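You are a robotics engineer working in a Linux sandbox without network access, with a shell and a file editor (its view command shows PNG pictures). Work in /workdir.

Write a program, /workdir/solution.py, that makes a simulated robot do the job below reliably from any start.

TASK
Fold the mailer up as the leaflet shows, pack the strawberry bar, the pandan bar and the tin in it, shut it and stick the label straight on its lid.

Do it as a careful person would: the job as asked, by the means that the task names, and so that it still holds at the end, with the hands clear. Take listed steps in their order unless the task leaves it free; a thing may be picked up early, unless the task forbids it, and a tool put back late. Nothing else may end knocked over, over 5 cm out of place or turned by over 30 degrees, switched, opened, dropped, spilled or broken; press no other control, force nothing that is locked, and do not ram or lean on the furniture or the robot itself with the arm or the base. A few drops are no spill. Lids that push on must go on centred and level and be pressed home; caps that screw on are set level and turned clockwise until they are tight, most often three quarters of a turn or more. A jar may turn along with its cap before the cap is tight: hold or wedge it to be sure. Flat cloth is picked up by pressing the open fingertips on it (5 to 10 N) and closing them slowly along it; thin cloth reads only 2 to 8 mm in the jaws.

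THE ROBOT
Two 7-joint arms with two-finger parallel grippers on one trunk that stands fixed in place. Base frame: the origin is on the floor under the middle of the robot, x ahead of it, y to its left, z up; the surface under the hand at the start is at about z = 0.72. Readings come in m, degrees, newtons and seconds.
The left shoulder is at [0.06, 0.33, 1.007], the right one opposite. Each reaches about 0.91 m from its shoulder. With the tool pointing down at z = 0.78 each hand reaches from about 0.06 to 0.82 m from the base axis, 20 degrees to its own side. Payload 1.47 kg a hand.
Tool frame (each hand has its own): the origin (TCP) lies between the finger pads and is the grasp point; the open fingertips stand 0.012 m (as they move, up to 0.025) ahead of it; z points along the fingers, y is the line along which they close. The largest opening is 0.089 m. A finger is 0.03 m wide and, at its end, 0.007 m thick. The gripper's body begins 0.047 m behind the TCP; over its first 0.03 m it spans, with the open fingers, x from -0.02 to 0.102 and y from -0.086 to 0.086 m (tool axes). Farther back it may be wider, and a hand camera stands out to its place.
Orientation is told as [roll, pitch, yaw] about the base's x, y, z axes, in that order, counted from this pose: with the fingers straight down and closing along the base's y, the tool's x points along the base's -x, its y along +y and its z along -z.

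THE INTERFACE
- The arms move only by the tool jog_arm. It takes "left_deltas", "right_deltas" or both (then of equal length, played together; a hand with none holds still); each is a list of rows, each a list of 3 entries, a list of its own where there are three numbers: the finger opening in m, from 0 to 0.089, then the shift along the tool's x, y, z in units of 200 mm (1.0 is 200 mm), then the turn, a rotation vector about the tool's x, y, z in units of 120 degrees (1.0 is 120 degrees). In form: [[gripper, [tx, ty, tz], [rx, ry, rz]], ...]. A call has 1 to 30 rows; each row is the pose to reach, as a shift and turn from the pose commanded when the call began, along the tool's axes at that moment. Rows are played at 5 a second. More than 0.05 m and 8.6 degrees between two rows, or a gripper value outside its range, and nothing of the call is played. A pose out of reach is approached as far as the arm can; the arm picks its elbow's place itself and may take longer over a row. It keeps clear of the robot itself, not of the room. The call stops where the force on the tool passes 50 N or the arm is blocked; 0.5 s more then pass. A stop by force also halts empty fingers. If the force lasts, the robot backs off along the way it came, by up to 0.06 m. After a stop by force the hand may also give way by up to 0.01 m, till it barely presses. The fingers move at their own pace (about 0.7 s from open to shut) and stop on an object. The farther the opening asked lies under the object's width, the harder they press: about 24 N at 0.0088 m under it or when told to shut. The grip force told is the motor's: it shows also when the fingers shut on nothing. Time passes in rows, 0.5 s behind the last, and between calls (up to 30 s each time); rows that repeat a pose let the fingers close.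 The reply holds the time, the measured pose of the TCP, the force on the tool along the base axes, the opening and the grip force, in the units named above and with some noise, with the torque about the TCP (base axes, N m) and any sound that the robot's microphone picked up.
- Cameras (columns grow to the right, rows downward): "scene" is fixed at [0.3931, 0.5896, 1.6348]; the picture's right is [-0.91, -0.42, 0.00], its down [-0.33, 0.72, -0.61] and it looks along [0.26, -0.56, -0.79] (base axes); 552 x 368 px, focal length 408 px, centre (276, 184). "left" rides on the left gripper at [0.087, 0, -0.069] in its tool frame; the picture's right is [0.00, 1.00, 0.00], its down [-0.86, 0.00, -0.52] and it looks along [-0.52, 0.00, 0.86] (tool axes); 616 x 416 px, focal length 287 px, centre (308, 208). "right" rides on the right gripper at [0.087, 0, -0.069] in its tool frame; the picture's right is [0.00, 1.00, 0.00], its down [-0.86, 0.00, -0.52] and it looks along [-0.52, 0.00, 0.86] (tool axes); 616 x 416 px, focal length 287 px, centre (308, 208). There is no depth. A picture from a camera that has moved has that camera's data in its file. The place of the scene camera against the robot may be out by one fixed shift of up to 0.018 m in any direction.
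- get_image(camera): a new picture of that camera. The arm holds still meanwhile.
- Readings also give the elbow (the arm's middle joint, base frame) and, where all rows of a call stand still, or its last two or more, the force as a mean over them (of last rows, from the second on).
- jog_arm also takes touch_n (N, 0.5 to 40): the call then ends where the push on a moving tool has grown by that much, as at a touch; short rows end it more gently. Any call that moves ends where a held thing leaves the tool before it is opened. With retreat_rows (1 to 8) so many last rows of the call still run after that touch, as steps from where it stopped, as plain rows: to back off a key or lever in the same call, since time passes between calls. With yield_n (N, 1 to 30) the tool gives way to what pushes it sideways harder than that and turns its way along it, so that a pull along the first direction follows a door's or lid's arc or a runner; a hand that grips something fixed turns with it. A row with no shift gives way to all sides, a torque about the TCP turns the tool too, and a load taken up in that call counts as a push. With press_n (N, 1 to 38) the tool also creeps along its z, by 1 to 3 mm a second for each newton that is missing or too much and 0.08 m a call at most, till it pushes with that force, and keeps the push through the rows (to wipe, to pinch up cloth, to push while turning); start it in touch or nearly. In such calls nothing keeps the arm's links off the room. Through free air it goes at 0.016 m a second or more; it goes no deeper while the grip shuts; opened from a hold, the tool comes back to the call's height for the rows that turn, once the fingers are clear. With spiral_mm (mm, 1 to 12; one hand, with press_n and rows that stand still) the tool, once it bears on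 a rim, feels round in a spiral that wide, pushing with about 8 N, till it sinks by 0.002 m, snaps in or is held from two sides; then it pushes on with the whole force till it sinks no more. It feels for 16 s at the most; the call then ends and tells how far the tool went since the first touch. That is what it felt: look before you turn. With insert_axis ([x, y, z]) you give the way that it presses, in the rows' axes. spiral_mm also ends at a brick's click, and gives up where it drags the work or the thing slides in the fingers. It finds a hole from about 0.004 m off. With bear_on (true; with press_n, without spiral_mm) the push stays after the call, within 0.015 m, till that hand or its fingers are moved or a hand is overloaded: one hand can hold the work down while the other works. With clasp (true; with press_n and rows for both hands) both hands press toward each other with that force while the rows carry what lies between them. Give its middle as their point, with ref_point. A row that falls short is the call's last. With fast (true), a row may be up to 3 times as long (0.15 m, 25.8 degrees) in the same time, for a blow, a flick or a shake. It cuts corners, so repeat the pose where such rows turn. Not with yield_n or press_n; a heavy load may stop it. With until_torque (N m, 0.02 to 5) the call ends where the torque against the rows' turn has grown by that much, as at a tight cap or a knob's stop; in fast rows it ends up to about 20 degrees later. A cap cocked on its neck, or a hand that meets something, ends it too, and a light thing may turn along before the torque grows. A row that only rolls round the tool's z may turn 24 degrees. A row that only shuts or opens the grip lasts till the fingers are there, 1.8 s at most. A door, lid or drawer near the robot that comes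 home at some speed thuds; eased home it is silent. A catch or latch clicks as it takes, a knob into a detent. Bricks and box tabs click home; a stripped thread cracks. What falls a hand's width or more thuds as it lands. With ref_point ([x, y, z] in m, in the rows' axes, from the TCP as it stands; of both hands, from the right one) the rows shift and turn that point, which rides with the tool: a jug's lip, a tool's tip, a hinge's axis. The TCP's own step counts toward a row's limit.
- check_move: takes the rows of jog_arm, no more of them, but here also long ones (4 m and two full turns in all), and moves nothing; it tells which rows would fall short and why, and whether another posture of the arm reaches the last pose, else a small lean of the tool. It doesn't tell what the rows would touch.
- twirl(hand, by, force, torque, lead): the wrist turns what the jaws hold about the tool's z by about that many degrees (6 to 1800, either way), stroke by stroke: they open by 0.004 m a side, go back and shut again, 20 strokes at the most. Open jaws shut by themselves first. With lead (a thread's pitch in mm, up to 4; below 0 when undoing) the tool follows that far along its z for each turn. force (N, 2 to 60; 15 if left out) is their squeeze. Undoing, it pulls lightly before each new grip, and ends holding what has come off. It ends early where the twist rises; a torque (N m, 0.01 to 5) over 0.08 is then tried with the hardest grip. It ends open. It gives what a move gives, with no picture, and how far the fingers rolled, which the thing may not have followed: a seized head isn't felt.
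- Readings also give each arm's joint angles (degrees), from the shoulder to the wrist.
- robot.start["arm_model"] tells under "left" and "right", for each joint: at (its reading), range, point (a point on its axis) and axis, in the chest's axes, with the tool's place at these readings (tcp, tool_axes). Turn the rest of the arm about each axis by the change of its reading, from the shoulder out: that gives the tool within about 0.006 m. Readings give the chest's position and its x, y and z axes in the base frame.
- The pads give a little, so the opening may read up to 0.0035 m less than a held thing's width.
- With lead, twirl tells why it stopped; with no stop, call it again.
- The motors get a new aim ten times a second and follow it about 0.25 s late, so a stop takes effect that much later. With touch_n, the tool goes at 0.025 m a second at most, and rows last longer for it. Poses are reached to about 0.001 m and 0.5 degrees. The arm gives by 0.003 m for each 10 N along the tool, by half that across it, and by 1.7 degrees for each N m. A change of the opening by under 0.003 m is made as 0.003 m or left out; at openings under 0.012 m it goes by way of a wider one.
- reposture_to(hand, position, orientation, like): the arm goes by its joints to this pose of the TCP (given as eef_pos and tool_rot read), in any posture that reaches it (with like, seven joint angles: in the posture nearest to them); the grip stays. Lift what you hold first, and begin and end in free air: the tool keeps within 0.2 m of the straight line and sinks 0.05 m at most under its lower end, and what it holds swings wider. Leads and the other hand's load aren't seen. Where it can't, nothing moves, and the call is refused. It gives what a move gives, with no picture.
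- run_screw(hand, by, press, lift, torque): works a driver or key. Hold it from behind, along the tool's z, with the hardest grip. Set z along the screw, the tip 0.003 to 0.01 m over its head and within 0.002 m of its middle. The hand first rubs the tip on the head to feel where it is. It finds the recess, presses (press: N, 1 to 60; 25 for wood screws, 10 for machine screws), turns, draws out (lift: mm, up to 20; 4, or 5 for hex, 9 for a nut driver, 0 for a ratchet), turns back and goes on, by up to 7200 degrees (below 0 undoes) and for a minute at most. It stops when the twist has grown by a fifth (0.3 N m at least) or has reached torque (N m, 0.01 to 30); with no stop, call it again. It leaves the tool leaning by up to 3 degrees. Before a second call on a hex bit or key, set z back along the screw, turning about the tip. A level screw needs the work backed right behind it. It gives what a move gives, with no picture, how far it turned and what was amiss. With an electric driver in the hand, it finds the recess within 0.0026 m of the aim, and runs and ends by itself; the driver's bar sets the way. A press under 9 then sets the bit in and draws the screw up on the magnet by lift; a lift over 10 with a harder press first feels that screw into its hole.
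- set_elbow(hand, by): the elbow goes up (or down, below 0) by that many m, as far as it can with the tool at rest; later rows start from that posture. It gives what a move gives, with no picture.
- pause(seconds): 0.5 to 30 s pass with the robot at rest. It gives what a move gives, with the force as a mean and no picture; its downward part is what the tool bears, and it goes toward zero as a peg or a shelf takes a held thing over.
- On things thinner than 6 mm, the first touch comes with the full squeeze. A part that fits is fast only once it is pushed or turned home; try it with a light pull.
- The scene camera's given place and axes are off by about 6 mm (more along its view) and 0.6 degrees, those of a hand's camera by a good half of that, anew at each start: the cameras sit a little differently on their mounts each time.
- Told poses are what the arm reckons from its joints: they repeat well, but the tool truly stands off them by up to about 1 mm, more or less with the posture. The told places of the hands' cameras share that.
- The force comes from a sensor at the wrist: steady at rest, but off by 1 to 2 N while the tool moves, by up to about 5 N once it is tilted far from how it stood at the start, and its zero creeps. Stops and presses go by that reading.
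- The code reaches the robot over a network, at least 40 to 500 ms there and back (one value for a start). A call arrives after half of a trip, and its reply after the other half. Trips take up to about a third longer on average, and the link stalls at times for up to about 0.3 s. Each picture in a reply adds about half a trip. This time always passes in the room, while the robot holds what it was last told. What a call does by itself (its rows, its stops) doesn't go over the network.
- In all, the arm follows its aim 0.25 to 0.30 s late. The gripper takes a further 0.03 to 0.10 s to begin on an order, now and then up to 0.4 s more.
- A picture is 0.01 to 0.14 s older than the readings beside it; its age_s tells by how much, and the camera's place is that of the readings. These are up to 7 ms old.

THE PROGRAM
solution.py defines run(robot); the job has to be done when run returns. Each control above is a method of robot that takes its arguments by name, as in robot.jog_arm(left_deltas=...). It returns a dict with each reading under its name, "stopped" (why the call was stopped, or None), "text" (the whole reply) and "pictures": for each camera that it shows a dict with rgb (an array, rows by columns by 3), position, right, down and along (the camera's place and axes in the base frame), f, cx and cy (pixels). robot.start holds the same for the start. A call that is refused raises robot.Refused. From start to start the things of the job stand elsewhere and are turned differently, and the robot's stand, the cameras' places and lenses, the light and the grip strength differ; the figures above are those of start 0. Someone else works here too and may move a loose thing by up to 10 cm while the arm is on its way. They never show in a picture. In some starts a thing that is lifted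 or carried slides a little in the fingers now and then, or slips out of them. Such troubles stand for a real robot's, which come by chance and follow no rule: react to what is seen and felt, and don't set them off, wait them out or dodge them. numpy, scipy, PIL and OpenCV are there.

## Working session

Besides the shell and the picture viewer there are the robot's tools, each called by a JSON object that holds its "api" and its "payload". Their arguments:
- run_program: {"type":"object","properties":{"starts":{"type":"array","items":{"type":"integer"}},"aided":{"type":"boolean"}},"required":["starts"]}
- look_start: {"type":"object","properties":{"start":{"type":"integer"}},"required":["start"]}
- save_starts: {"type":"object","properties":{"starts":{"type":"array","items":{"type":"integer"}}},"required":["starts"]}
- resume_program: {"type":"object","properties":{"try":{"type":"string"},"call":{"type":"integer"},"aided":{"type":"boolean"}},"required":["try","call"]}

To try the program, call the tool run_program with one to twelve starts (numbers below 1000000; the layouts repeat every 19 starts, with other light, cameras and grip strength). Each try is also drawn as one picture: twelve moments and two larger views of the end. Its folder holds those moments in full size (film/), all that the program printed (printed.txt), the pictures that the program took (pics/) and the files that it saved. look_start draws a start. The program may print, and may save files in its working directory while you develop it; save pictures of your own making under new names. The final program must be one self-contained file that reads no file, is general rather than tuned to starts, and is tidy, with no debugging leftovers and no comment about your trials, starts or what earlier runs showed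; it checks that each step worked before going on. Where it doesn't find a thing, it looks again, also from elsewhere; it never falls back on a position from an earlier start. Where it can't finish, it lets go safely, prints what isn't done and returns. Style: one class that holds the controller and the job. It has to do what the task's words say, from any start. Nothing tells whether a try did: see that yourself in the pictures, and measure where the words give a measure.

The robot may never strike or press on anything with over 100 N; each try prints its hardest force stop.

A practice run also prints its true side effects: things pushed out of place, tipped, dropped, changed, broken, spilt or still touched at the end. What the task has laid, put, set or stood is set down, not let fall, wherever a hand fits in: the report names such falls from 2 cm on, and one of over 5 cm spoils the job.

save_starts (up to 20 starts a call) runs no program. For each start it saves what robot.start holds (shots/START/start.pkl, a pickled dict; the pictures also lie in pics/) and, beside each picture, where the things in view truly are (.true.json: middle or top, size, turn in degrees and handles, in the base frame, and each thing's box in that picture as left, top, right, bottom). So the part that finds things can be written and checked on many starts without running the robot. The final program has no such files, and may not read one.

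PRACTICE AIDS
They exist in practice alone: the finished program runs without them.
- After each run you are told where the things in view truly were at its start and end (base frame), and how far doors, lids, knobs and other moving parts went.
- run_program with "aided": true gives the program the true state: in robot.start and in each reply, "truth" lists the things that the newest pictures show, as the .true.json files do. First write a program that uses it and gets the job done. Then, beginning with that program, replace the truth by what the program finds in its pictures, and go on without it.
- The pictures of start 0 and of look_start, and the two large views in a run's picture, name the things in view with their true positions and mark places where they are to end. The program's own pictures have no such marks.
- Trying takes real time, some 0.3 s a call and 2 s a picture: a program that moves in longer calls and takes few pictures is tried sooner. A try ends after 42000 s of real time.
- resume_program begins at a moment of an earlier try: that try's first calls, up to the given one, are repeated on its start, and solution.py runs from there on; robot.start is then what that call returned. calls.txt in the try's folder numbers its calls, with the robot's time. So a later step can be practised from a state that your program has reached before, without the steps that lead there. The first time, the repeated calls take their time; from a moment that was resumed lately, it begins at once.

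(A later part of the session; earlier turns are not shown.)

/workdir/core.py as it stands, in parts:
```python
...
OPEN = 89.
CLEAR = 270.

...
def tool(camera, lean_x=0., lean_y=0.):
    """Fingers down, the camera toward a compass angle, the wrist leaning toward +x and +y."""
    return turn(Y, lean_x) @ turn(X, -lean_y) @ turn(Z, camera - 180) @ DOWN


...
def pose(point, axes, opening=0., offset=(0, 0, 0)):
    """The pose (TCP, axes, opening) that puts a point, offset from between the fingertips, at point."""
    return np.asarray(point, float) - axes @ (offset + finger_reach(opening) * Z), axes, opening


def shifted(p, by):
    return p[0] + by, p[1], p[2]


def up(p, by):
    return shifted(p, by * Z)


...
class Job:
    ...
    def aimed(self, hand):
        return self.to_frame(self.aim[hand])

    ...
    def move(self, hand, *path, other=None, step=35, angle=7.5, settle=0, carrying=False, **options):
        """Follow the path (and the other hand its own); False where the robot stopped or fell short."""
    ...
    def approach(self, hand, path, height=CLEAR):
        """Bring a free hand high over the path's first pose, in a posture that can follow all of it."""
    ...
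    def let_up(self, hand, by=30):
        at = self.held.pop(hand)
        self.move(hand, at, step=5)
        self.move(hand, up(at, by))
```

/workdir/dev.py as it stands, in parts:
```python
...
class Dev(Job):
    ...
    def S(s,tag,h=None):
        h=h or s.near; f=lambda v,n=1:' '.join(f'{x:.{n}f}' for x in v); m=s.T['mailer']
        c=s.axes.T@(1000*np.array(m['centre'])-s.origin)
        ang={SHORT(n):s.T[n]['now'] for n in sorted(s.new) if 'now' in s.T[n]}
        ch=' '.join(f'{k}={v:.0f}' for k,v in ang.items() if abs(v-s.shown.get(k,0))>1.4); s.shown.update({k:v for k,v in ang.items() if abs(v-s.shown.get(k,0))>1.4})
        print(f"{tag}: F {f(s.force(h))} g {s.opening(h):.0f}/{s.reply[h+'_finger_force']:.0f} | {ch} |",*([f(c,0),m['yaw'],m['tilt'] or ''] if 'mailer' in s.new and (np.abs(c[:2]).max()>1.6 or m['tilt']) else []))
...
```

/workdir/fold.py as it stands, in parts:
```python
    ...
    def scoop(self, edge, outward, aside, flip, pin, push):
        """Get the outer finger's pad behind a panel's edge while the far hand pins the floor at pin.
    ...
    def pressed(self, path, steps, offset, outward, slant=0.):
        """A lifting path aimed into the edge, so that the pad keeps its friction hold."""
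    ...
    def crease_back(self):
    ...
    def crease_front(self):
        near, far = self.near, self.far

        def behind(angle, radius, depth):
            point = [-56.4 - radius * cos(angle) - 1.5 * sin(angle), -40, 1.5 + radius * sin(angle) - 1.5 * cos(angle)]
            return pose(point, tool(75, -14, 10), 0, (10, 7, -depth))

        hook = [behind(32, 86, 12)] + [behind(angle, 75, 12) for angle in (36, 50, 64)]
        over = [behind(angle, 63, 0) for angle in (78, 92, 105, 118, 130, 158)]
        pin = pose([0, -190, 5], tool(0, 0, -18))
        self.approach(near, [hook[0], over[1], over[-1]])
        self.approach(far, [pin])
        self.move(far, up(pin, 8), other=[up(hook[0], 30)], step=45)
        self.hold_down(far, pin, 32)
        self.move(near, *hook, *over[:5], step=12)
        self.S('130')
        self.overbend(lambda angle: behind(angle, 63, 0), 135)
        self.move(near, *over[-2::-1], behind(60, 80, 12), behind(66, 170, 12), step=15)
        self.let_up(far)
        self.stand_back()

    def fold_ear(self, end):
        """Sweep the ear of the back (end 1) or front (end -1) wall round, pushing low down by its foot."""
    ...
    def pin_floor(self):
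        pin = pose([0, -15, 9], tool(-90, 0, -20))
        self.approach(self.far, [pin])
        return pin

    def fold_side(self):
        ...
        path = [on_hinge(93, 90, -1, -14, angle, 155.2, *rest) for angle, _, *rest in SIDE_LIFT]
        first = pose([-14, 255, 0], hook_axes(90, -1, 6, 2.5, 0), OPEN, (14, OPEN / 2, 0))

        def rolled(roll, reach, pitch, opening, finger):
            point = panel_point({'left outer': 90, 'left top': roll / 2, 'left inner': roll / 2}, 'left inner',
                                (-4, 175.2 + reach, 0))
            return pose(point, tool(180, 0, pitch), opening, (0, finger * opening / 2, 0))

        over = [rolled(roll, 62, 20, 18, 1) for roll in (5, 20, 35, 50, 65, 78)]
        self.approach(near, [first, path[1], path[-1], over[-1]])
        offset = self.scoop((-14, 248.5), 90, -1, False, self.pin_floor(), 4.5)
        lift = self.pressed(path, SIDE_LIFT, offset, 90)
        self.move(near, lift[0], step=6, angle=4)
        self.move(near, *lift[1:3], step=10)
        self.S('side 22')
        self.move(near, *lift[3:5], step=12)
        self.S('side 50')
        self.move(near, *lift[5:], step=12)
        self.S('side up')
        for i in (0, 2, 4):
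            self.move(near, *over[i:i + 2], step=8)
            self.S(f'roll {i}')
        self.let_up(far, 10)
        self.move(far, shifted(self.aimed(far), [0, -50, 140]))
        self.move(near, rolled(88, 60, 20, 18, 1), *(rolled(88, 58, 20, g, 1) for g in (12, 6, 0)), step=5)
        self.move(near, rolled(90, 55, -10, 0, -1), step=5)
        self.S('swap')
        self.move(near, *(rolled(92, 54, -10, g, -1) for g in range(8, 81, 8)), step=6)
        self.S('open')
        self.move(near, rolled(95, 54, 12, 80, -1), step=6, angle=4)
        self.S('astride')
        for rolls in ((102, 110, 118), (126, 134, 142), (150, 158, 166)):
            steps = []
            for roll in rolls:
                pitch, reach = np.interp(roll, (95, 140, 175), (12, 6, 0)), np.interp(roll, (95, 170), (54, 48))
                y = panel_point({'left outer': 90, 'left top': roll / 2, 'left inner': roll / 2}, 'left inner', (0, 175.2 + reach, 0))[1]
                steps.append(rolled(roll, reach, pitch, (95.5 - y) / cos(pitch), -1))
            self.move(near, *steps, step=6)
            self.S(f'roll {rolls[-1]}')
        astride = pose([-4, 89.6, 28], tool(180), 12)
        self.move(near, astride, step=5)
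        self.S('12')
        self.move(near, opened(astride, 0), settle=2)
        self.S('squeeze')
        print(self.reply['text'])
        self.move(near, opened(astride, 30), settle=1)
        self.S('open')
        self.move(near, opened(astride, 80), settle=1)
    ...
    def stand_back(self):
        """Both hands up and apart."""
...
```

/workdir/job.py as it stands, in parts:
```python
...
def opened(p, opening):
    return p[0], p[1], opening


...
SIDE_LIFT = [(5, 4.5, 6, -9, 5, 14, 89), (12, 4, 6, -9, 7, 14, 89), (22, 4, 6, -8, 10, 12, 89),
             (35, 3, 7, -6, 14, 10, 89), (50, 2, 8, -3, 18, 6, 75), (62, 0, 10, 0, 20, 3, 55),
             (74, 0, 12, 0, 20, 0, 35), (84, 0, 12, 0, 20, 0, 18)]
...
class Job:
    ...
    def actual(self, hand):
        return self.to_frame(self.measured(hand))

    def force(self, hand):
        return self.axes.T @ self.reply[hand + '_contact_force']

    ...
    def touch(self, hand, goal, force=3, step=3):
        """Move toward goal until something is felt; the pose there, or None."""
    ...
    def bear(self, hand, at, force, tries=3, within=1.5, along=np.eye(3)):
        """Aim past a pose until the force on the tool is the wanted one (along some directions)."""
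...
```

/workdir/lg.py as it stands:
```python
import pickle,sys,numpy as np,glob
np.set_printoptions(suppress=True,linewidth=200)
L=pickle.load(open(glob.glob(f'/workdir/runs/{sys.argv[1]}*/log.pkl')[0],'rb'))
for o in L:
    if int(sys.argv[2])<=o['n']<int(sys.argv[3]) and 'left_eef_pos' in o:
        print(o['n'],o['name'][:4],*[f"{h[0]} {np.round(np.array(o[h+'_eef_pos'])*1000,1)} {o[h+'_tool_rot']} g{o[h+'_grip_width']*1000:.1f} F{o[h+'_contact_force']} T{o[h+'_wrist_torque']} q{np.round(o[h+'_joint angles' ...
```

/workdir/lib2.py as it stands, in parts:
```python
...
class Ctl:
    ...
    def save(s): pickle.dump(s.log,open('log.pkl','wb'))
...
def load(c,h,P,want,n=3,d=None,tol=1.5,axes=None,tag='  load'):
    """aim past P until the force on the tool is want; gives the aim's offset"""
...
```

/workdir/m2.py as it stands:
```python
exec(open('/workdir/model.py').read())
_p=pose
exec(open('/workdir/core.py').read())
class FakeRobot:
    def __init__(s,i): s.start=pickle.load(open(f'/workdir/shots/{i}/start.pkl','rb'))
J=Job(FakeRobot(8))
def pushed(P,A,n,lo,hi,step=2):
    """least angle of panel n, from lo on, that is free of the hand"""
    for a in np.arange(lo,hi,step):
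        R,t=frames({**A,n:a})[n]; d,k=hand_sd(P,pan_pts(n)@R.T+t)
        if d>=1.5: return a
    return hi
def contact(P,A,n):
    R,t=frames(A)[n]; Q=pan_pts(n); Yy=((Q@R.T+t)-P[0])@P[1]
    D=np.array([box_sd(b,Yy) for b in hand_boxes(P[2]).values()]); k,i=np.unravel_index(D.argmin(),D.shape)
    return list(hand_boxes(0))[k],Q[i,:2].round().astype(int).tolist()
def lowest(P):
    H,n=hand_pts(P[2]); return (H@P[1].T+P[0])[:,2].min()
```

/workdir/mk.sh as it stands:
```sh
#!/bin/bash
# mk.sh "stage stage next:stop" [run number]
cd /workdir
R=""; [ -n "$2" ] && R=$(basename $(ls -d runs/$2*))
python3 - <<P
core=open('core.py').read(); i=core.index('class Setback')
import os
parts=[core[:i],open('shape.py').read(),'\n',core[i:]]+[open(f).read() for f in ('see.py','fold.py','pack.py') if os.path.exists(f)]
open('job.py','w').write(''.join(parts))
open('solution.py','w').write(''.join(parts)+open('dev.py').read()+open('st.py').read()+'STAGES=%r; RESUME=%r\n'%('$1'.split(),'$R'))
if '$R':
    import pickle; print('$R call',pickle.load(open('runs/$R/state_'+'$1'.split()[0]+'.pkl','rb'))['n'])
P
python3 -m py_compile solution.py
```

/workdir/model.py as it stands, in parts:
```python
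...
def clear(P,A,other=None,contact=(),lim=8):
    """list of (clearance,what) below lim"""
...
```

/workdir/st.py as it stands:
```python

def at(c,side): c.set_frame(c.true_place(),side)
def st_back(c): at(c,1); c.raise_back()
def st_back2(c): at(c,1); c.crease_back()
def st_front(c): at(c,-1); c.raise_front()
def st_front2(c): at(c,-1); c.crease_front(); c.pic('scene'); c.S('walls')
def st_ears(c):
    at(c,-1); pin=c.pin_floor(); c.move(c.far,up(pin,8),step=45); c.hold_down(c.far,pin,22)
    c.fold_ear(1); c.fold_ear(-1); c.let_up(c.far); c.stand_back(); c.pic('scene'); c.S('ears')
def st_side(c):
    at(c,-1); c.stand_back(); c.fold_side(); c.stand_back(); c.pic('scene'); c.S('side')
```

View /workdir/runs/037_start8/film.png

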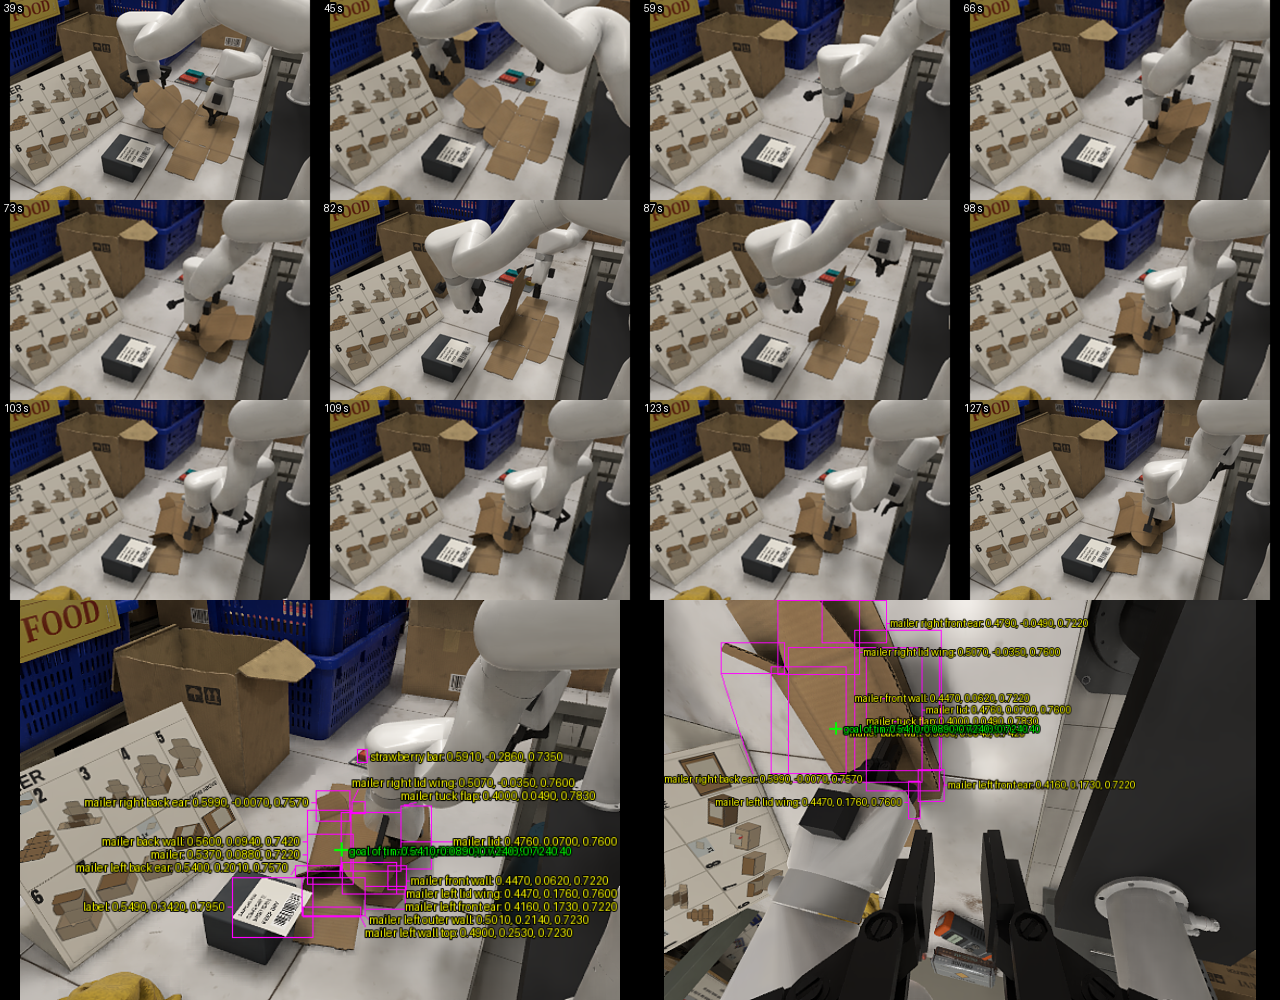

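```bash
cd /workdir && python3 - <<'E'
s=open('core.py').read()
s=s.replace("CLEAR = 270.","CLEAR = 330.")
open('core.py','w').write(s)
s=open('fold.py').read()
s=s.replace('''        pin = pose([0, -15, 9], tool(-90, 0, -20))
        self.approach(self.far, [pin])
        return pin
''','''        pin = pose([-8, -15, 9], tool(-90, -4, -20))
        entry = shifted(pin, [-32, 0, 70])
        self.approach(self.far, [entry, pin])
        self.move(self.far, entry, up(pin, 30), step=40)
        return pin

    def leave_floor(self):
        self.let_up(self.far)
        self.move(self.far, shifted(self.aimed(self.far), [-32, 0, 40]))
''')
s=s.replace('''        self.let_up(far, 10)
        self.move(far, shifted(self.aimed(far), [0, -50, 140]))''','''        self.leave_floor()
        self.move(far, shifted(self.aimed(far), [0, -90, 110]))''')
s=s.replace("pin = pose([0, -190, 5], tool(0, 0, -18))","pin = pose([-15, -205, 5], tool(0, 0, -18))")
open('fold.py','w').write(s)
s=open('st.py').read()
s=s.replace("c.fold_ear(-1); c.let_up(c.far);","c.fold_ear(-1); c.leave_floor();")
s=s.replace("def st_back2(c): at(c,1); c.crease_back()","def st_back2(c): at(c,1); c.stand_back(); c.crease_back()")
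open('st.py','w').write(s)
E
cp runs/029_start8/state_back2.pkl runs/029_start8/state_front.pkl
./mk.sh "front back2 front2 ears side next:stop" 029
```

```text
029_start8 call 22
```

{"api": "resume_program", "payload": {"try": "029_start8", "call": 22, "aided": true}}

```text
start 8: the program ran to its end; ended at 179 s after 69 calls; force stops 1, the hardest at 60 N; side effects: mailer front is still touched; picture: runs/038_start8/film.png
truly, at the start (base frame, m): mailer middle [0.415, 0.062, 0.721], turned -90.0 degrees; strawberry bar middle [0.591, -0.286, 0.735], turned 170.0 degrees; mailer inside top [0.419, 0.062, 0.723], turned -90.0 degrees; pandan bar middle [0.58, -0.359, 0.735], turned 173.0 degrees; tin middle [0.479, -0.305, 0.738], turned 172.0 degrees; label middle [0.549, 0.342, 0.795], turned -88.0 degrees; mailer left back ear middle [0.508, 0.177, 0.721], turned to 0.0 degrees (shut 90.0, open 0.0); mailer left lid wing middle [0.601, 0.171, 0.721], turned to 0.0 degrees (shut 90.0, open 0.0); mailer back wall middle [0.509, 0.061, 0.721], turned to -0.0 degrees (shut 90.0, open 0.0); mailer left outer wall middle [0.415, 0.193, 0.721], turned to -0.0 degrees (shut 90.0, open 0.0); mailer left wall top middle [0.416, 0.234, 0.721], turned to 0.0 degrees (shut 90.0, open 0.0); mailer lid middle [0.601, 0.061, 0.721], turned to -0.0 degrees (shut 90.0, open 0.0); label feeder middle [0.586, 0.343, 0.757], turned -88.0 degrees; mailer left inner wall middle [0.416, 0.274, 0.721], turned to 0.0 degrees (shut 90.0, open 0.0); mailer left front ear middle [0.323, 0.178, 0.721], turned to -0.0 degrees (shut 90.0, open 0.0); mailer tuck flap middle [0.69, 0.06, 0.721], turned to -0.0 degrees (shut 90.0, open 0.0)
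truly, at the end (base frame, m): mailer middle [0.421, 0.063, 0.721], turned -88.0 degrees; strawberry bar middle [0.591, -0.286, 0.735], turned 170.0 degrees; mailer inside top [0.425, 0.063, 0.723], turned -88.0 degrees; pandan bar middle [0.58, -0.359, 0.735], turned 173.0 degrees; label middle [0.549, 0.342, 0.795], turned -88.0 degrees; mailer front wall middle [0.367, 0.061, 0.759], turned to 92.6 degrees (shut 90.0, open 0.0); mailer back wall middle [0.476, 0.064, 0.759], turned to 93.2 degrees (shut 90.0, open 0.0); mailer lid middle [0.47, 0.064, 0.851], turned to 0.7 degrees (shut 90.0, open 0.0); mailer left front ear middle [0.35, 0.172, 0.758], turned to -29.9 degrees (shut 90.0, open 0.0); mailer left back ear middle [0.486, 0.176, 0.758], turned to -34.6 degrees (shut 90.0, open 0.0); mailer left outer wall middle [0.417, 0.193, 0.722], turned to 0.1 degrees (shut 90.0, open 0.0); mailer left lid wing middle [0.465, 0.174, 0.851], turned to 1.3 degrees (shut 90.0, open 0.0); mailer right front ear middle [0.358, -0.052, 0.758], turned to -29.9 degrees (shut 90.0, open 0.0); mailer left wall top middle [0.415, 0.234, 0.722], turned to -0.2 degrees (shut 90.0, open 0.0); mailer right back ear middle [0.494, -0.046, 0.758], turned to -34.6 degrees (shut 90.0, open 0.0); mailer right outer wall middle [0.426, -0.068, 0.722], turned to 0.0 degrees (shut 90.0, open 0.0)
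truly, parts that move: mailer left back ear turns from 90 (shut) to 0 (open) degrees: 0 at the start, -71 to 0 on the way, -34.6 at the end; mailer left lid wing turns from 90 (shut) to 0 (open) degrees: 0 at the start, 0 to 3.6 on the way, 1.3 at the end; mailer back wall turns from 90 (shut) to 0 (open) degrees: -0 at the start, -0 to 160.4 on the way, 93.2 at the end; mailer left outer wall turns from 90 (shut) to 0 (open) degrees: -0 at the start, -0 to 0.1 on the way, 0.1 at the end; mailer left wall top turns from 90 (shut) to 0 (open) degrees: 0 at the start, -0.3 to 0 on the way, -0.2 at the end; mailer lid turns from 90 (shut) to 0 (open) degrees: -0 at the start, -0 to 5.4 on the way, 0.7 at the end; mailer left inner wall turns from 90 (shut) to 0 (open) degrees: 0 at the start, 0 to 0.4 on the way, 0.2 at the end; mailer left front ear turns from 90 (shut) to 0 (open) degrees: -0 at the start, -63.7 to -0 on the way, -29.9 at the end
== front @22 t=40
rise -0.6 n=7: F -7.9 -5.2 2.2 g 89/0 | back=32 |
edge [ 0.9 -0.   0.4]: F -7.9 -5.2 2.2 g 89/0 |  |
scooped: F -5.1 0.6 -1.0 g 89/1 | front=6 |
front up: F -2.6 -0.5 -0.4 g 22/2 | front=87 lid=0 |
== back2 @46 t=80
wing: F 1.1 0.7 0.4 g 0/22 | lid=5 |
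wall: F 1.1 0.9 1.6 g 0/23 | back=123 Lw=1 lid=1 |
155: F 3.7 3.5 13.5 g 0/22 | back=146 Lbe=-20 Rbe=-20 |
161: F 3.1 3.9 16.9 g 0/22 | back=150 front=35 Lbe=-34 Rbe=-34 |
166: F 1.8 2.3 10.3 g 0/22 | back=160 Lbe=-71 Rbe=-71 |
rest: F 0.3 0.6 -0.3 g 0/22 | Lbe=-35 Rbe=-35 |
== front2 @66 t=126
  ease right 8 [ 67 -10   0 119 -10  57 146]
130: F -3.1 -0.4 0.2 g 0/23 | back=95 front=129 |
155: F -4.0 1.6 10.7 g 0/22 | front=146 Lfe=-20 Rfe=-20 | 7 -2 1 -88.0 
161: F -5.2 2.8 14.2 g 0/22 | front=150 Lfe=-32 Rfe=-32 | 7 -2 1 -88.0 
166: F 0.0 -0.3 9.4 g 0/22 | front=158 Lfe=-64 Rfe=-64 | 7 -2 1 -88.0 
walls: F 0.2 0.2 0.0 g 0/23 | front=92 Lfe=-30 Rfe=-30 | 7 -2 1 -88.0 
== ears @87 t=172
  !90 stopped in row 1 (left hand): the force on the tool passed its limit at 60 N (the readings are from after the stop); the commanded pose is now the measured one
STOP: F 0.6 -0.5 1.5 g 0/22 | back=93 |
SETBACK move stopped
```

```bash
cd /workdir && cat > t3.py <<'E'
exec(open('m2.py').read())
def rolled(roll, reach, pitch, opening, finger,x=-4):
    point = at({'Lo': 90, 'Lt': roll / 2, 'Li': roll / 2}, 'Li', x, 175.2 + reach, 0)
    return pose(point, tool(180, 0, pitch), opening, (0, finger * opening / 2, 0))
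for cam,x,y,lx,ly in ((160,-12,-18,0,-12),(165,-14,-18,-3,-12),(180,-16,-18,0,-12),(150,-8,-18,0,-12),(160,-10,-10,-3,-18),(160,-10,-14,-2,-15)):
    H=pose([x,y,9],tool(cam,lx,ly)); print(cam,x,y,lx,ly,'low',round(lowest(H)))
    A=dict(back=93,front=93,lid=2,Rbe=90,Rfe=90,Ro=90,Rt=90,Ri=90)
    print('  ',[c for c in clear(H,A,None,('floor',),14)])
    for rho in (35,55,65):
        B={**A,'Lbe':90,'Lfe':90,'Lo':90,'Lt':rho/2,'Li':rho/2}; P=rolled(rho,62,28,18,1)
        print('   rho',rho,clear(P,B,H,('Li',),12),[c for c in clear(H,B,None,('floor',),14) if c[1].endswith('Li')])
E
python3 t3.py
```

```text
160 -12 -18 0 -12 low 7
   [(-5, 'palm/Ri'), (-5, 'palm/Rt'), (-4, 'box/lid'), (-4, 'flange/tuck'), (-4, 'palm/front'), (1, 'palm/Ro'), (4, 'palm/Rfe'), (5, 'box/Rw'), (10, 'palm/Rbe')]
   rho 35 [(1, 'body/tuck'), (22, 'other body')] []
   rho 55 [(-8, 'box/tuck'), (4, 'other body')] [(8, 'body/Li')]
   rho 65 [(-10, 'box/tuck'), (-4, 'other body'), (9, 'body/lid'), (11, 'body/Lw')] [(0, 'body/Li')]
165 -14 -18 -3 -12 low 8
   [(-6, 'palm/front'), (-5, 'palm/Ri'), (-4, 'palm/Rt'), (1, 'palm/Ro'), (3, 'box/lid'), (4, 'palm/Rfe'), (11, 'flange/tuck'), (11, 'palm/Rbe'), (12, 'box/Rw')]
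   rho 35 [(1, 'body/tuck')] []
   rho 55 [(-8, 'box/tuck'), (8, 'other body')] [(11, 'body/Li')]
   rho 65 [(-10, 'box/tuck'), (0, 'other body'), (9, 'body/lid'), (11, 'body/Lw')] [(2, 'body/Li')]
180 -16 -18 0 -12 low 8
   [(0, 'box/lid'), (0, 'palm/Ri'), (0, 'palm/Rt'), (4, 'palm/Rfe'), (7, 'palm/Rbe'), (7, 'palm/Ro'), (7, 'palm/front'), (10, 'flange/tuck'), (14, 'box/Rw')]
   rho 35 [(1, 'body/tuck')] []
   rho 55 [(-8, 'box/tuck'), (10, 'other body')] []
   rho 65 [(-10, 'box/tuck'), (2, 'other body'), (9, 'body/lid'), (11, 'body/Lw')] [(9, 'palm/Li')]
150 -8 -18 0 -12 low 6
   [(-9, 'flange/tuck'), (-6, 'body/lid'), (-5, 'palm/Ri'), (-5, 'palm/Rt'), (-5, 'palm/front'), (0, 'palm/Ro'), (2, 'box/Rw'), (3, 'palm/Rfe'), (12, 'palm/back'), (13, 'palm/Rbe')]
   rho 35 [(1, 'body/tuck'), (17, 'other body')] []
   rho 55 [(-8, 'box/tuck'), (-1, 'other body')] [(6, 'body/Li')]
   rho 65 [(-10, 'box/tuck'), (-6, 'other body'), (9, 'body/lid'), (11, 'body/Lw')] [(-1, 'body/Li')]
160 -10 -10 -3 -18 low 6
   [(-6, 'palm/Ri'), (-6, 'palm/Rt'), (-5, 'palm/front'), (-1, 'box/lid'), (-1, 'palm/Ro'), (2, 'palm/Rfe'), (5, 'flange/tuck'), (5, 'palm/Rbe'), (7, 'box/Rw')]
   rho 35 [(1, 'body/tuck')] []
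   rho 55 [(-8, 'box/tuck'), (9, 'other body')] [(12, 'body/Li')]
   rho 65 [(-10, 'box/tuck'), (0, 'other body'), (9, 'body/lid'), (11, 'body/Lw')] [(4, 'body/Li')]
160 -10 -14 -2 -15 low 6
   [(-6, 'palm/Ri'), (-5, 'palm/Rt'), (-4, 'palm/front'), (-2, 'box/lid'), (0, 'palm/Ro'), (1, 'flange/tuck'), (3, 'palm/Rfe'), (6, 'box/Rw'), (7, 'palm/Rbe')]
   rho 35 [(1, 'body/tuck'), (25, 'other body')] []
   rho 55 [(-8, 'box/tuck'), (6, 'other body')] [(10, 'body/Li')]
   rho 65 [(-10, 'box/tuck'), (-2, 'other body'), (9, 'body/lid'), (11, 'body/Lw')] [(2, 'body/Li')]
```

```bash
cd /workdir && python3 - <<'E'
s=open('fold.py').read()
s=s.replace('''        pin = pose([-8, -15, 9], tool(-90, -4, -20))
        entry = shifted(pin, [-32, 0, 70])
        self.approach(self.far, [entry, pin])
        self.move(self.far, entry, up(pin, 30), step=40)
''','''        pin = pose([-18, -12, 6], tool(180, 0, -11))
        entry = shifted(pin, [-24, 0, 90])
        self.approach(self.far, [entry, pin])
        self.move(self.far, entry, up(pin, 70), up(pin, 30), step=30)
''')
s=s.replace('''        self.let_up(self.far)
        self.move(self.far, shifted(self.aimed(self.far), [-32, 0, 40]))''','''        self.let_up(self.far, 25)
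        here = self.aimed(self.far)
        self.move(self.far, shifted(here, [0, -15, 55]), shifted(here, [-20, -60, 90]), shifted(here, [-20, -130, 130]))''')
a=s.index("        over = [rolled(roll, 62, 20"); b=s.index("        self.move(near, rolled(88, 60")
s=s[:a]+'''        over = [rolled(roll, 62, pitch, 18, 1) for roll, pitch in ((5, 20), (20, 24), (35, 28), (52, 28), (65, 24), (78, 20))]
        self.approach(near, [first, path[1], path[-1], over[-1]])
        offset = self.scoop((-14, 248.5), 90, -1, False, self.pin_floor(), 4.5)
        lift = self.pressed(path, SIDE_LIFT, offset, 90)
        self.move(near, lift[0], step=6, angle=4)
        self.move(near, *lift[1:3], step=10)
        self.S('side 22')
        self.move(near, *lift[3:], step=12)
        self.S('side up')
        self.move(near, *over[:4], step=8)
        self.S('roll 52')
        self.leave_floor()
        self.move(near, *over[4:], step=8)
        self.S('roll 78')
'''+s[b:]
s=s.replace("(-4, 175.2 + reach, 0))","(-12, 175.2 + reach, 0))").replace("astride = pose([-4, 89.6, 28]","astride = pose([-12, 89.6, 28]")
open('fold.py','w').write(s)
E
./mk.sh "ears side next:stop" 038
```

```text
038_start8 call 87
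```

{"api": "resume_program", "payload": {"try": "038_start8", "call": 87, "aided": true}}

```text
start 8: the program ran to its end; ended at 299 s after 72 calls; force stops 0; side effects: none; picture: runs/039_start8/film.png
truly, at the start (base frame, m): mailer middle [0.415, 0.062, 0.721], turned -90.0 degrees; strawberry bar middle [0.591, -0.286, 0.735], turned 170.0 degrees; mailer inside top [0.419, 0.062, 0.723], turned -90.0 degrees; pandan bar middle [0.58, -0.359, 0.735], turned 173.0 degrees; tin middle [0.479, -0.305, 0.738], turned 172.0 degrees; label middle [0.549, 0.342, 0.795], turned -88.0 degrees; mailer left back ear middle [0.508, 0.177, 0.721], turned to 0.0 degrees (shut 90.0, open 0.0); mailer left lid wing middle [0.601, 0.171, 0.721], turned to 0.0 degrees (shut 90.0, open 0.0); mailer back wall middle [0.509, 0.061, 0.721], turned to -0.0 degrees (shut 90.0, open 0.0); mailer left outer wall middle [0.415, 0.193, 0.721], turned to -0.0 degrees (shut 90.0, open 0.0); mailer left wall top middle [0.416, 0.234, 0.721], turned to 0.0 degrees (shut 90.0, open 0.0); mailer lid middle [0.601, 0.061, 0.721], turned to -0.0 degrees (shut 90.0, open 0.0); label feeder middle [0.586, 0.343, 0.757], turned -88.0 degrees; mailer left inner wall middle [0.416, 0.274, 0.721], turned to 0.0 degrees (shut 90.0, open 0.0); mailer left front ear middle [0.323, 0.178, 0.721], turned to -0.0 degrees (shut 90.0, open 0.0); mailer tuck flap middle [0.69, 0.06, 0.721], turned to -0.0 degrees (shut 90.0, open 0.0)
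truly, at the end (base frame, m): mailer middle [0.421, 0.054, 0.721], turned -88.0 degrees; strawberry bar middle [0.591, -0.286, 0.735], turned 170.0 degrees; mailer inside top [0.425, 0.054, 0.723], turned -88.0 degrees; pandan bar middle [0.58, -0.359, 0.735], turned 173.0 degrees; tin middle [0.479, -0.305, 0.738], turned 172.0 degrees; label middle [0.549, 0.342, 0.795], turned -88.0 degrees; mailer tuck flap middle [0.507, 0.058, 0.938], turned to -0.0 degrees (shut 90.0, open 0.0); mailer right lid wing middle [0.5, -0.053, 0.85], turned to 0.0 degrees (shut 90.0, open 0.0); mailer left lid wing middle [0.49, 0.167, 0.85], turned to 1.3 degrees (shut 90.0, open 0.0); mailer right inner wall middle [0.426, -0.053, 0.802], turned to 59.3 degrees (shut 90.0, open 0.0); mailer right wall top middle [0.427, -0.086, 0.783], turned to 44.2 degrees (shut 90.0, open 0.0); mailer lid middle [0.495, 0.057, 0.85], turned to 0.4 degrees (shut 90.0, open 0.0); mailer right front ear middle [0.389, -0.041, 0.761], turned to 83.4 degrees (shut 90.0, open 0.0); mailer right back ear middle [0.462, -0.039, 0.761], turned to 80.1 degrees (shut 90.0, open 0.0); mailer right outer wall middle [0.426, -0.063, 0.751], turned to 50.8 degrees (shut 90.0, open 0.0); mailer left front ear middle [0.342, 0.162, 0.756], turned to -29.9 degrees (shut 90.0, open 0.0)
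truly, parts that move: mailer left back ear turns from 90 (shut) to 0 (open) degrees: 0 at the start, -71 to 0 on the way, -34.6 at the end; mailer left lid wing turns from 90 (shut) to 0 (open) degrees: 0 at the start, 0 to 3.6 on the way, 1.3 at the end; mailer back wall turns from 90 (shut) to 0 (open) degrees: -0 at the start, -0 to 160.4 on the way, 81.9 at the end; mailer left outer wall turns from 90 (shut) to 0 (open) degrees: -0 at the start, -0 to 0.1 on the way, 0 at the end; mailer left wall top turns from 90 (shut) to 0 (open) degrees: 0 at the start, -0.3 to 0 on the way, -0.2 at the end; mailer lid turns from 90 (shut) to 0 (open) degrees: -0 at the start, -0 to 5.4 on the way, 0.4 at the end; mailer left inner wall turns from 90 (shut) to 0 (open) degrees: 0 at the start, 0 to 0.4 on the way, 0.2 at the end; mailer left front ear turns from 90 (shut) to 0 (open) degrees: -0 at the start, -63.7 to -0 on the way, -29.9 at the end
e=152 |
ear rest: F -0.0 0.8 0.0 g 0/22 | back=81 Rbe=79 |
  ease right 15 [ 15 -49  12 150  35  60   6]
ear 1: F -0.3 1.1 -0.1 g 0/22 | Rfe=19 |
ear 3: F -0.4 1.7 0.3 g 0/23 | Rfe=58 |
ear 5: F 0.1 2.3 0.1 g 0/22 | front=90 Rfe=104 |
ear 7: F 0.6 1.9 0.2 g 0/23 | front=87 Rfe=142 |
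ear end: F 0.8 0.8 0.4 g 0/23 | front=84 Rfe=155 |
ear rest: F -0.1 0.7 0.0 g 0/23 | front=82 Rfe=83 |
ears: F -0.0 0.5 0.0 g 0/23 |  |
== side @118 t=232
  ease right -2 [  28  -14   -3  118    2   74 -151]
  ease left 8 [  26  -20    6  125   12   69 -149]
rise -0.4 n=4: F 1.4 9.0 2.5 g 89/1 |  |
edge [-0.  -0.5  0.4]: F 1.4 9.0 2.5 g 89/1 |  |
scooped: F -2.1 5.6 1.4 g 89/0 | Ri=2 Rtop=2 |
side 22: F -0.3 1.3 0.3 g 89/0 | Ri=9 Ro=14 Rtop=10 |
side up: F -0.3 1.1 0.0 g 18/1 | Rbe=86 Rfe=87 Ri=7 Ro=77 |
roll 52: F -0.1 2.3 0.6 g 18/1 | Rfe=90 Ri=14 Ro=90 Rtop=36 |
roll 78: F -0.5 1.3 1.8 g 18/0 | Rbe=90 Ri=20 Rtop=56 | 0 -2 1 -88.0 
swap: F -0.7 -0.1 1.2 g 0/22 | Ri=22 Ro=87 Rtop=69 | 0 -5 1 -88.0 
open: F 0.3 -0.1 1.3 g 80/0 | Rbe=88 Rfe=88 Ro=84 Rtop=74 | 0 -5 1 -88.0 
astride: F -0.1 0.7 1.4 g 80/0 | Ri=20 | 0 -5 1 -88.0 
roll 118: F 0.5 0.3 2.3 g 56/1 | Rbe=90 Ri=36 Ro=88 Rtop=80 | 1 -3 1 -88.0 
roll 142: F -0.6 -0.2 2.5 g 42/1 | Ri=63 Rtop=78 | 0 -3 1 -88.0 
roll 166: F -0.3 0.1 1.8 g 23/1 | Ri=88 Rtop=76 |
12: F -1.9 -1.6 6.7 g 16/9 | Ri=99 Rtop=74 |
squeeze: F -0.7 -1.3 6.0 g 9/14 | Ri=111 Ro=90 Rtop=69 | 0 -2 2 -88.0 
time_s: 290.2
left_eef_pos: [0.3775, 0.2084, 0.9025]
left_tool_rot: [-11.0, 0.1, 2.1]
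left_contact_force: [0.0, 0.1, -0.3]
left_mean force: [-0.06, 0.14, -0.28]
left_wrist_torque: [-0.03, 0.02, 0.01]
left_grip_width: 0.0
left_finger_force: 22.4
left_joint angles: [11.1, -22.8, 4.3, 151.6, 16.2, 49.2, -173.2]
left_elbow: [-0.0051, 0.339, 1.2969]
right_eef_pos: [0.4127, -0.0255, 0.7754]
right_tool_rot: [0.2, -0.1, 2.1]
right_contact_force: [-0.7, 1.3, 6.0]
right_mean force: [-0.98, 1.1, 6.11]
right_wrist_torque: [0.08, 0.1, -0.04]
right_grip_width: 0.0092
right_finger_force: 14.3
right_joint angles: [4.2, 22.4, 36.0, 128.8, -23.0, 34.7, -124.9]
right_elbow: [0.2081, -0.2879, 1.2619]
right joints allow a turn about the tool's z of: [360.0, -70.0]
chest position: [-0.0, 0.0002, 1.0071]
chest axes: [[1.0, 0.0, 0.0001], [0.0, 1.0, 0.0], [-0.0001, 0.0, 1.0]]
open: F -0.3 -0.0 0.7 g 30/0 | Ri=92 Rtop=65 | -0 7 1 -88.0 
free: F -0.0 0.3 0.3 g 80/0 | Rbe=80 Rfe=83 Ri=59 Ro=51 Rtop=44 | -0 9 1 -88.0 
side: F -0.0 0.4 0.5 g 80/0 |  | -0 9 1 -88.0 
== next @159 t=299
```

```bash
cd /workdir && python3 lg.py 039 148 157 right | cut -c1-140; cat >> st.py <<'E'
def st_x(c):
    at(c,-1); near=c.near
    c.aim[near]=opened(c.aim[near],0); p=c.aimed(near)
    for d in (0,2,4,6,9,12,16):
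        c.move(near,up(p,-d),step=2,settle=2); c.S(f'down {d} z={c.actual(near)[0][2]:.1f}')
        if c.force(near)[2]>32: break
    c.move(near, opened(p, 30), settle=1); c.S('open')
    c.move(near, opened(p, 80), settle=1)
    c.move(near, opened(up(p, 80), 80)); c.S('free')
E
./mk.sh "x next:stop"
```

```text
148 jog_ r [412.3  -9.  794.9] [9.2, 0.0, 1.8] g55.7 F[0.5, -0.3, 2.3] T[0.14, 0.0, 0.01] q[  -4   20   43  132  -13   28 -133]
149 jog_ r [411.4 -14.2 782.7] [5.9, 0.0, 1.9] g41.6 F[-0.6, 0.2, 2.5] T[0.16, 0.0, 0.01] q[   0   22   40  131  -18   30 -129]
150 jog_ r [412.5 -22.4 776.5] [1.6, 0.1, 1.9] g22.9 F[-0.3, -0.1, 1.8] T[0.09, -0.03, 0.01] q[   3   22   37  129  -22   34 -126]
151 jog_ r [412.4 -24.2 775.9] [0.5, -0.1, 2.1] g15.6 F[-2.0, 1.5, 6.7] T[0.14, 0.1, 0.04] q[   4   22   36  129  -23   34 -125]
152 jog_ r [412.7 -25.5 775.4] [0.2, -0.1, 2.1] g9.2 F[-0.7, 1.3, 6.0] T[0.08, 0.1, -0.04] q[   4   22   36  129  -23   35 -125]
153 jog_ r [412.4 -25.7 775.4] [0.1, -0.1, 2.1] g29.7 F[-0.3, 0.0, 0.7] T[0.08, -0.03, 0.01] q[   4   22   36  129  -23   35 -125]
154 jog_ r [412.5 -25.6 775.7] [0.2, -0.1, 2.1] g80.3 F[-0.2, -0.2, 0.6] T[0.06, -0.03, 0.0] q[   4   22   36  129  -23   35 -125]
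155 jog_ r [412.5 -27.1 852.9] [0.2, -0.2, 2.1] g80.3 F[0.0, -0.3, 0.3] T[0.05, 0.01, -0.01] q[  -2   11   43  127  -11   45 -134]
156 jog_ r [412.4 -26.8 853. ] [0.2, -0.1, 2.1] g80.3 F[-0.1, -0.3, 0.3] T[0.05, 0.0, 0.0] q[  -2   11   43  127  -11   45 -134]
```

{"api": "resume_program", "payload": {"try": "039_start8", "call": 152, "aided": true}}

```text
start 8: the program ran to its end; ended at 304 s after 10 calls; force stops 0; side effects: none; picture: runs/040_start8/film.png
truly, at the start (base frame, m): mailer middle [0.415, 0.062, 0.721], turned -90.0 degrees; strawberry bar middle [0.591, -0.286, 0.735], turned 170.0 degrees; mailer inside top [0.419, 0.062, 0.723], turned -90.0 degrees; pandan bar middle [0.58, -0.359, 0.735], turned 173.0 degrees; tin middle [0.479, -0.305, 0.738], turned 172.0 degrees; label middle [0.549, 0.342, 0.795], turned -88.0 degrees; mailer left back ear middle [0.508, 0.177, 0.721], turned to 0.0 degrees (shut 90.0, open 0.0); mailer left lid wing middle [0.601, 0.171, 0.721], turned to 0.0 degrees (shut 90.0, open 0.0); mailer back wall middle [0.509, 0.061, 0.721], turned to -0.0 degrees (shut 90.0, open 0.0); mailer left outer wall middle [0.415, 0.193, 0.721], turned to -0.0 degrees (shut 90.0, open 0.0); mailer left wall top middle [0.416, 0.234, 0.721], turned to 0.0 degrees (shut 90.0, open 0.0); mailer lid middle [0.601, 0.061, 0.721], turned to -0.0 degrees (shut 90.0, open 0.0); label feeder middle [0.586, 0.343, 0.757], turned -88.0 degrees; mailer left inner wall middle [0.416, 0.274, 0.721], turned to 0.0 degrees (shut 90.0, open 0.0); mailer left front ear middle [0.323, 0.178, 0.721], turned to -0.0 degrees (shut 90.0, open 0.0); mailer tuck flap middle [0.69, 0.06, 0.721], turned to -0.0 degrees (shut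 90.0, open 0.0)
truly, at the end (base frame, m): mailer middle [0.42, 0.063, 0.721], turned -88.0 degrees; strawberry bar middle [0.591, -0.286, 0.735], turned 170.0 degrees; mailer inside top [0.424, 0.063, 0.723], turned -88.0 degrees; pandan bar middle [0.58, -0.359, 0.735], turned 173.0 degrees; tin middle [0.479, -0.305, 0.738], turned 172.0 degrees; label middle [0.549, 0.342, 0.795], turned -88.0 degrees; mailer right wall top middle [0.423, -0.027, 0.798], turned to 72.2 degrees (shut 90.0, open 0.0); mailer right lid wing middle [0.497, -0.044, 0.85], turned to 0.0 degrees (shut 90.0, open 0.0); mailer right inner wall middle [0.423, -0.023, 0.762], turned to 107.0 degrees (shut 90.0, open 0.0); mailer right outer wall middle [0.423, -0.03, 0.759], turned to 90.0 degrees (shut 90.0, open 0.0); mailer right front ear middle [0.387, -0.028, 0.761], turned to 89.6 degrees (shut 90.0, open 0.0); mailer right back ear middle [0.459, -0.026, 0.761], turned to 89.6 degrees (shut 90.0, open 0.0); mailer lid middle [0.493, 0.066, 0.85], turned to 0.5 degrees (shut 90.0, open 0.0); mailer left lid wing middle [0.489, 0.176, 0.85], turned to 1.3 degrees (shut 90.0, open 0.0); mailer front wall middle [0.359, 0.061, 0.758], turned to 82.5 degrees (shut 90.0, open 0.0); mailer back wall middle [0.481, 0.065, 0.759], turned to 82.3 degrees (shut 90.0, open 0.0)
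truly, parts that move: mailer left back ear turns from 90 (shut) to 0 (open) degrees: 0 at the start, -34.6 to 0 on the way, -34.6 at the end; mailer left lid wing turns from 90 (shut) to 0 (open) degrees: 0 at the start, 0 to 1.3 on the way, 1.3 at the end; mailer back wall turns from 90 (shut) to 0 (open) degrees: -0 at the start, -0 to 93.5 on the way, 82.3 at the end; mailer left outer wall turns from 90 (shut) to 0 (open) degrees: -0 at the start, -0 to -0 on the way, 0 at the end; mailer left wall top turns from 90 (shut) to 0 (open) degrees: 0 at the start, -0.2 to 0 on the way, -0.2 at the end; mailer lid turns from 90 (shut) to 0 (open) degrees: -0 at the start, -0 to 0.7 on the way, 0.5 at the end; mailer left inner wall turns from 90 (shut) to 0 (open) degrees: 0 at the start, 0 to 0.2 on the way, 0.2 at the end; mailer left front ear turns from 90 (shut) to 0 (open) degrees: -0 at the start, -29.9 to -0 on the way, -29.9 at the end
== x @0 t=290
down 0 z=55.5: F -0.5 -1.3 5.9 g 9/14 | back=82 front=82 Lfe=-30 Rbe=90 Rfe=90 Ri=111 Ro=90 Rtop=69 |
down 2 z=55.5: F -1.4 -0.1 9.2 g 9/15 |  |
down 4 z=55.5: F -3.1 1.4 13.8 g 9/15 |  |
down 6 z=55.4: F -4.9 2.8 18.4 g 9/14 |  |
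down 9 z=53.3: F -5.9 3.7 20.5 g 9/28 | Ri=109 Rtop=71 |
down 12 z=53.2: F -8.4 6.2 29.0 g 9/27 |  |
down 16 z=53.0: F -9.8 8.2 36.5 g 9/27 | Ri=107 Rtop=73 |
open: F -0.3 0.3 0.4 g 30/0 |  | -1 2 1 -88.0 
free: F -0.1 0.3 0.2 g 80/0 |  | -1 2 1 -88.0 
== next @10 t=304
```

```bash
cd /workdir && python3 - <<'E'
import pickle
for o in pickle.load(open('runs/040_start8/log.pkl','rb')):
    print(o['n'],[k for k in o if not k.startswith(('left','right','chest'))],[l for l in o['text'].split('\n') if not l.startswith(('left','right','chest','time'))],o['right_wrist_torque'],o['right_tool_rot'],o['right_eef_pos'],o['right_grip_width'])
E
python3 -c "
from PIL import Image
im=Image.open('/workdir/runs/040_start8/film.png'); im.crop((0,600,1280,1000)).save('/workdir/v/a.png')"
```

```text
1 ['stopped', 'text', 'time_s', 'truth', 'n', 'name'] [] [0.08, 0.11, -0.04] [0.2, -0.1, 2.1] [0.4127, -0.0255, 0.7755] 0.0092
2 ['stopped', 'text', 'time_s', 'truth', 'n', 'name'] [] [0.04, 0.12, -0.03] [0.1, -0.1, 2.1] [0.4127, -0.0254, 0.7755] 0.0092
3 ['stopped', 'text', 'time_s', 'truth', 'n', 'name'] [] [0.0, 0.16, -0.03] [0.1, -0.2, 2.1] [0.4127, -0.0254, 0.7755] 0.0092
4 ['stopped', 'text', 'time_s', 'truth', 'n', 'name'] [] [-0.04, 0.12, -0.03] [0.0, -0.3, 2.2] [0.4127, -0.0253, 0.7754] 0.0092
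5 ['stopped', 'text', 'time_s', 'truth', 'n', 'name'] [] [-0.04, -0.29, -0.14] [-0.2, -0.3, 2.1] [0.4132, -0.0251, 0.7733] 0.0092
6 ['stopped', 'text', 'time_s', 'truth', 'n', 'name'] [] [-0.15, 0.39, 0.0] [-0.3, -0.2, 2.1] [0.4132, -0.0249, 0.7732] 0.0092
7 ['stopped', 'text', 'time_s', 'truth', 'n', 'name'] [] [-0.17, 0.2, -0.03] [-0.3, -0.2, 2.1] [0.4133, -0.0248, 0.773] 0.0092
8 ['stopped', 'text', 'time_s', 'truth', 'n', 'name'] [] [0.05, -0.04, 0.0] [0.2, -0.1, 2.2] [0.412, -0.027, 0.7729] 0.0304
9 ['stopped', 'text', 'time_s', 'truth', 'n', 'name'] [] [0.05, -0.04, 0.0] [0.2, -0.1, 2.2] [0.412, -0.0269, 0.7729] 0.0803
10 ['stopped', 'text', 'time_s', 'truth', 'n', 'name'] [] [0.05, -0.01, 0.01] [0.2, 0.0, 2.2] [0.412, -0.026, 0.8539] 0.0803
```

View /workdir/v/a.png

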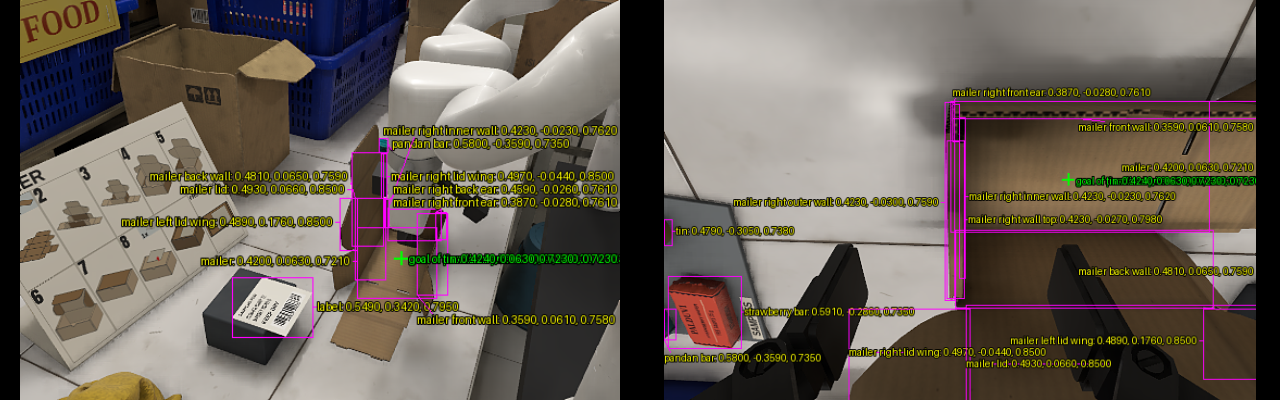

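```bash
cd /workdir && tail -3 runs/040_start8/calls.txt | cut -c1-200; grep -i -c "click\|sound\|heard" runs/039_start8/printed.txt runs/039_start8/calls.txt runs/040_start8/calls.txt; python3 - <<'E'
s=open('st.py').read()
s=s[:s.index('def st_x')]+'''def st_x(c):
    at(c,-1); near=c.near
    p=pose([-12,89,80],tool(180))
    c.move(near,up(p,25),settle=3)
    p=c.touch(near,up(p,-6),step=3); print('top z',p[0][2]-24.4)
    for F in (10,20,30,40):
        c.bear(near,p,F*Z,within=3); c.S(f'press {F} z={c.actual(near)[0][2]-24.4:.1f}')
    c.move(near,c.aimed(near),settle=20); c.S(f'held z={c.actual(near)[0][2]-24.4:.1f}')
    c.move(near,up(p,30),step=5); c.S('free')
'''
open('st.py','w').write(s)
s=open('dev.py').read()
s=s.replace("abs(v-s.shown.get(k,0))>1.4","abs(v-s.shown.get(k,0))>0.9")
open('dev.py','w').write(s)
E
./mk.sh "x next:stop"
```

```text
160 300.9 s jog_arm
161 302.3 s jog_arm
162 304.3 s jog_arm
runs/039_start8/printed.txt:0
runs/039_start8/calls.txt:0
runs/040_start8/calls.txt:0
```

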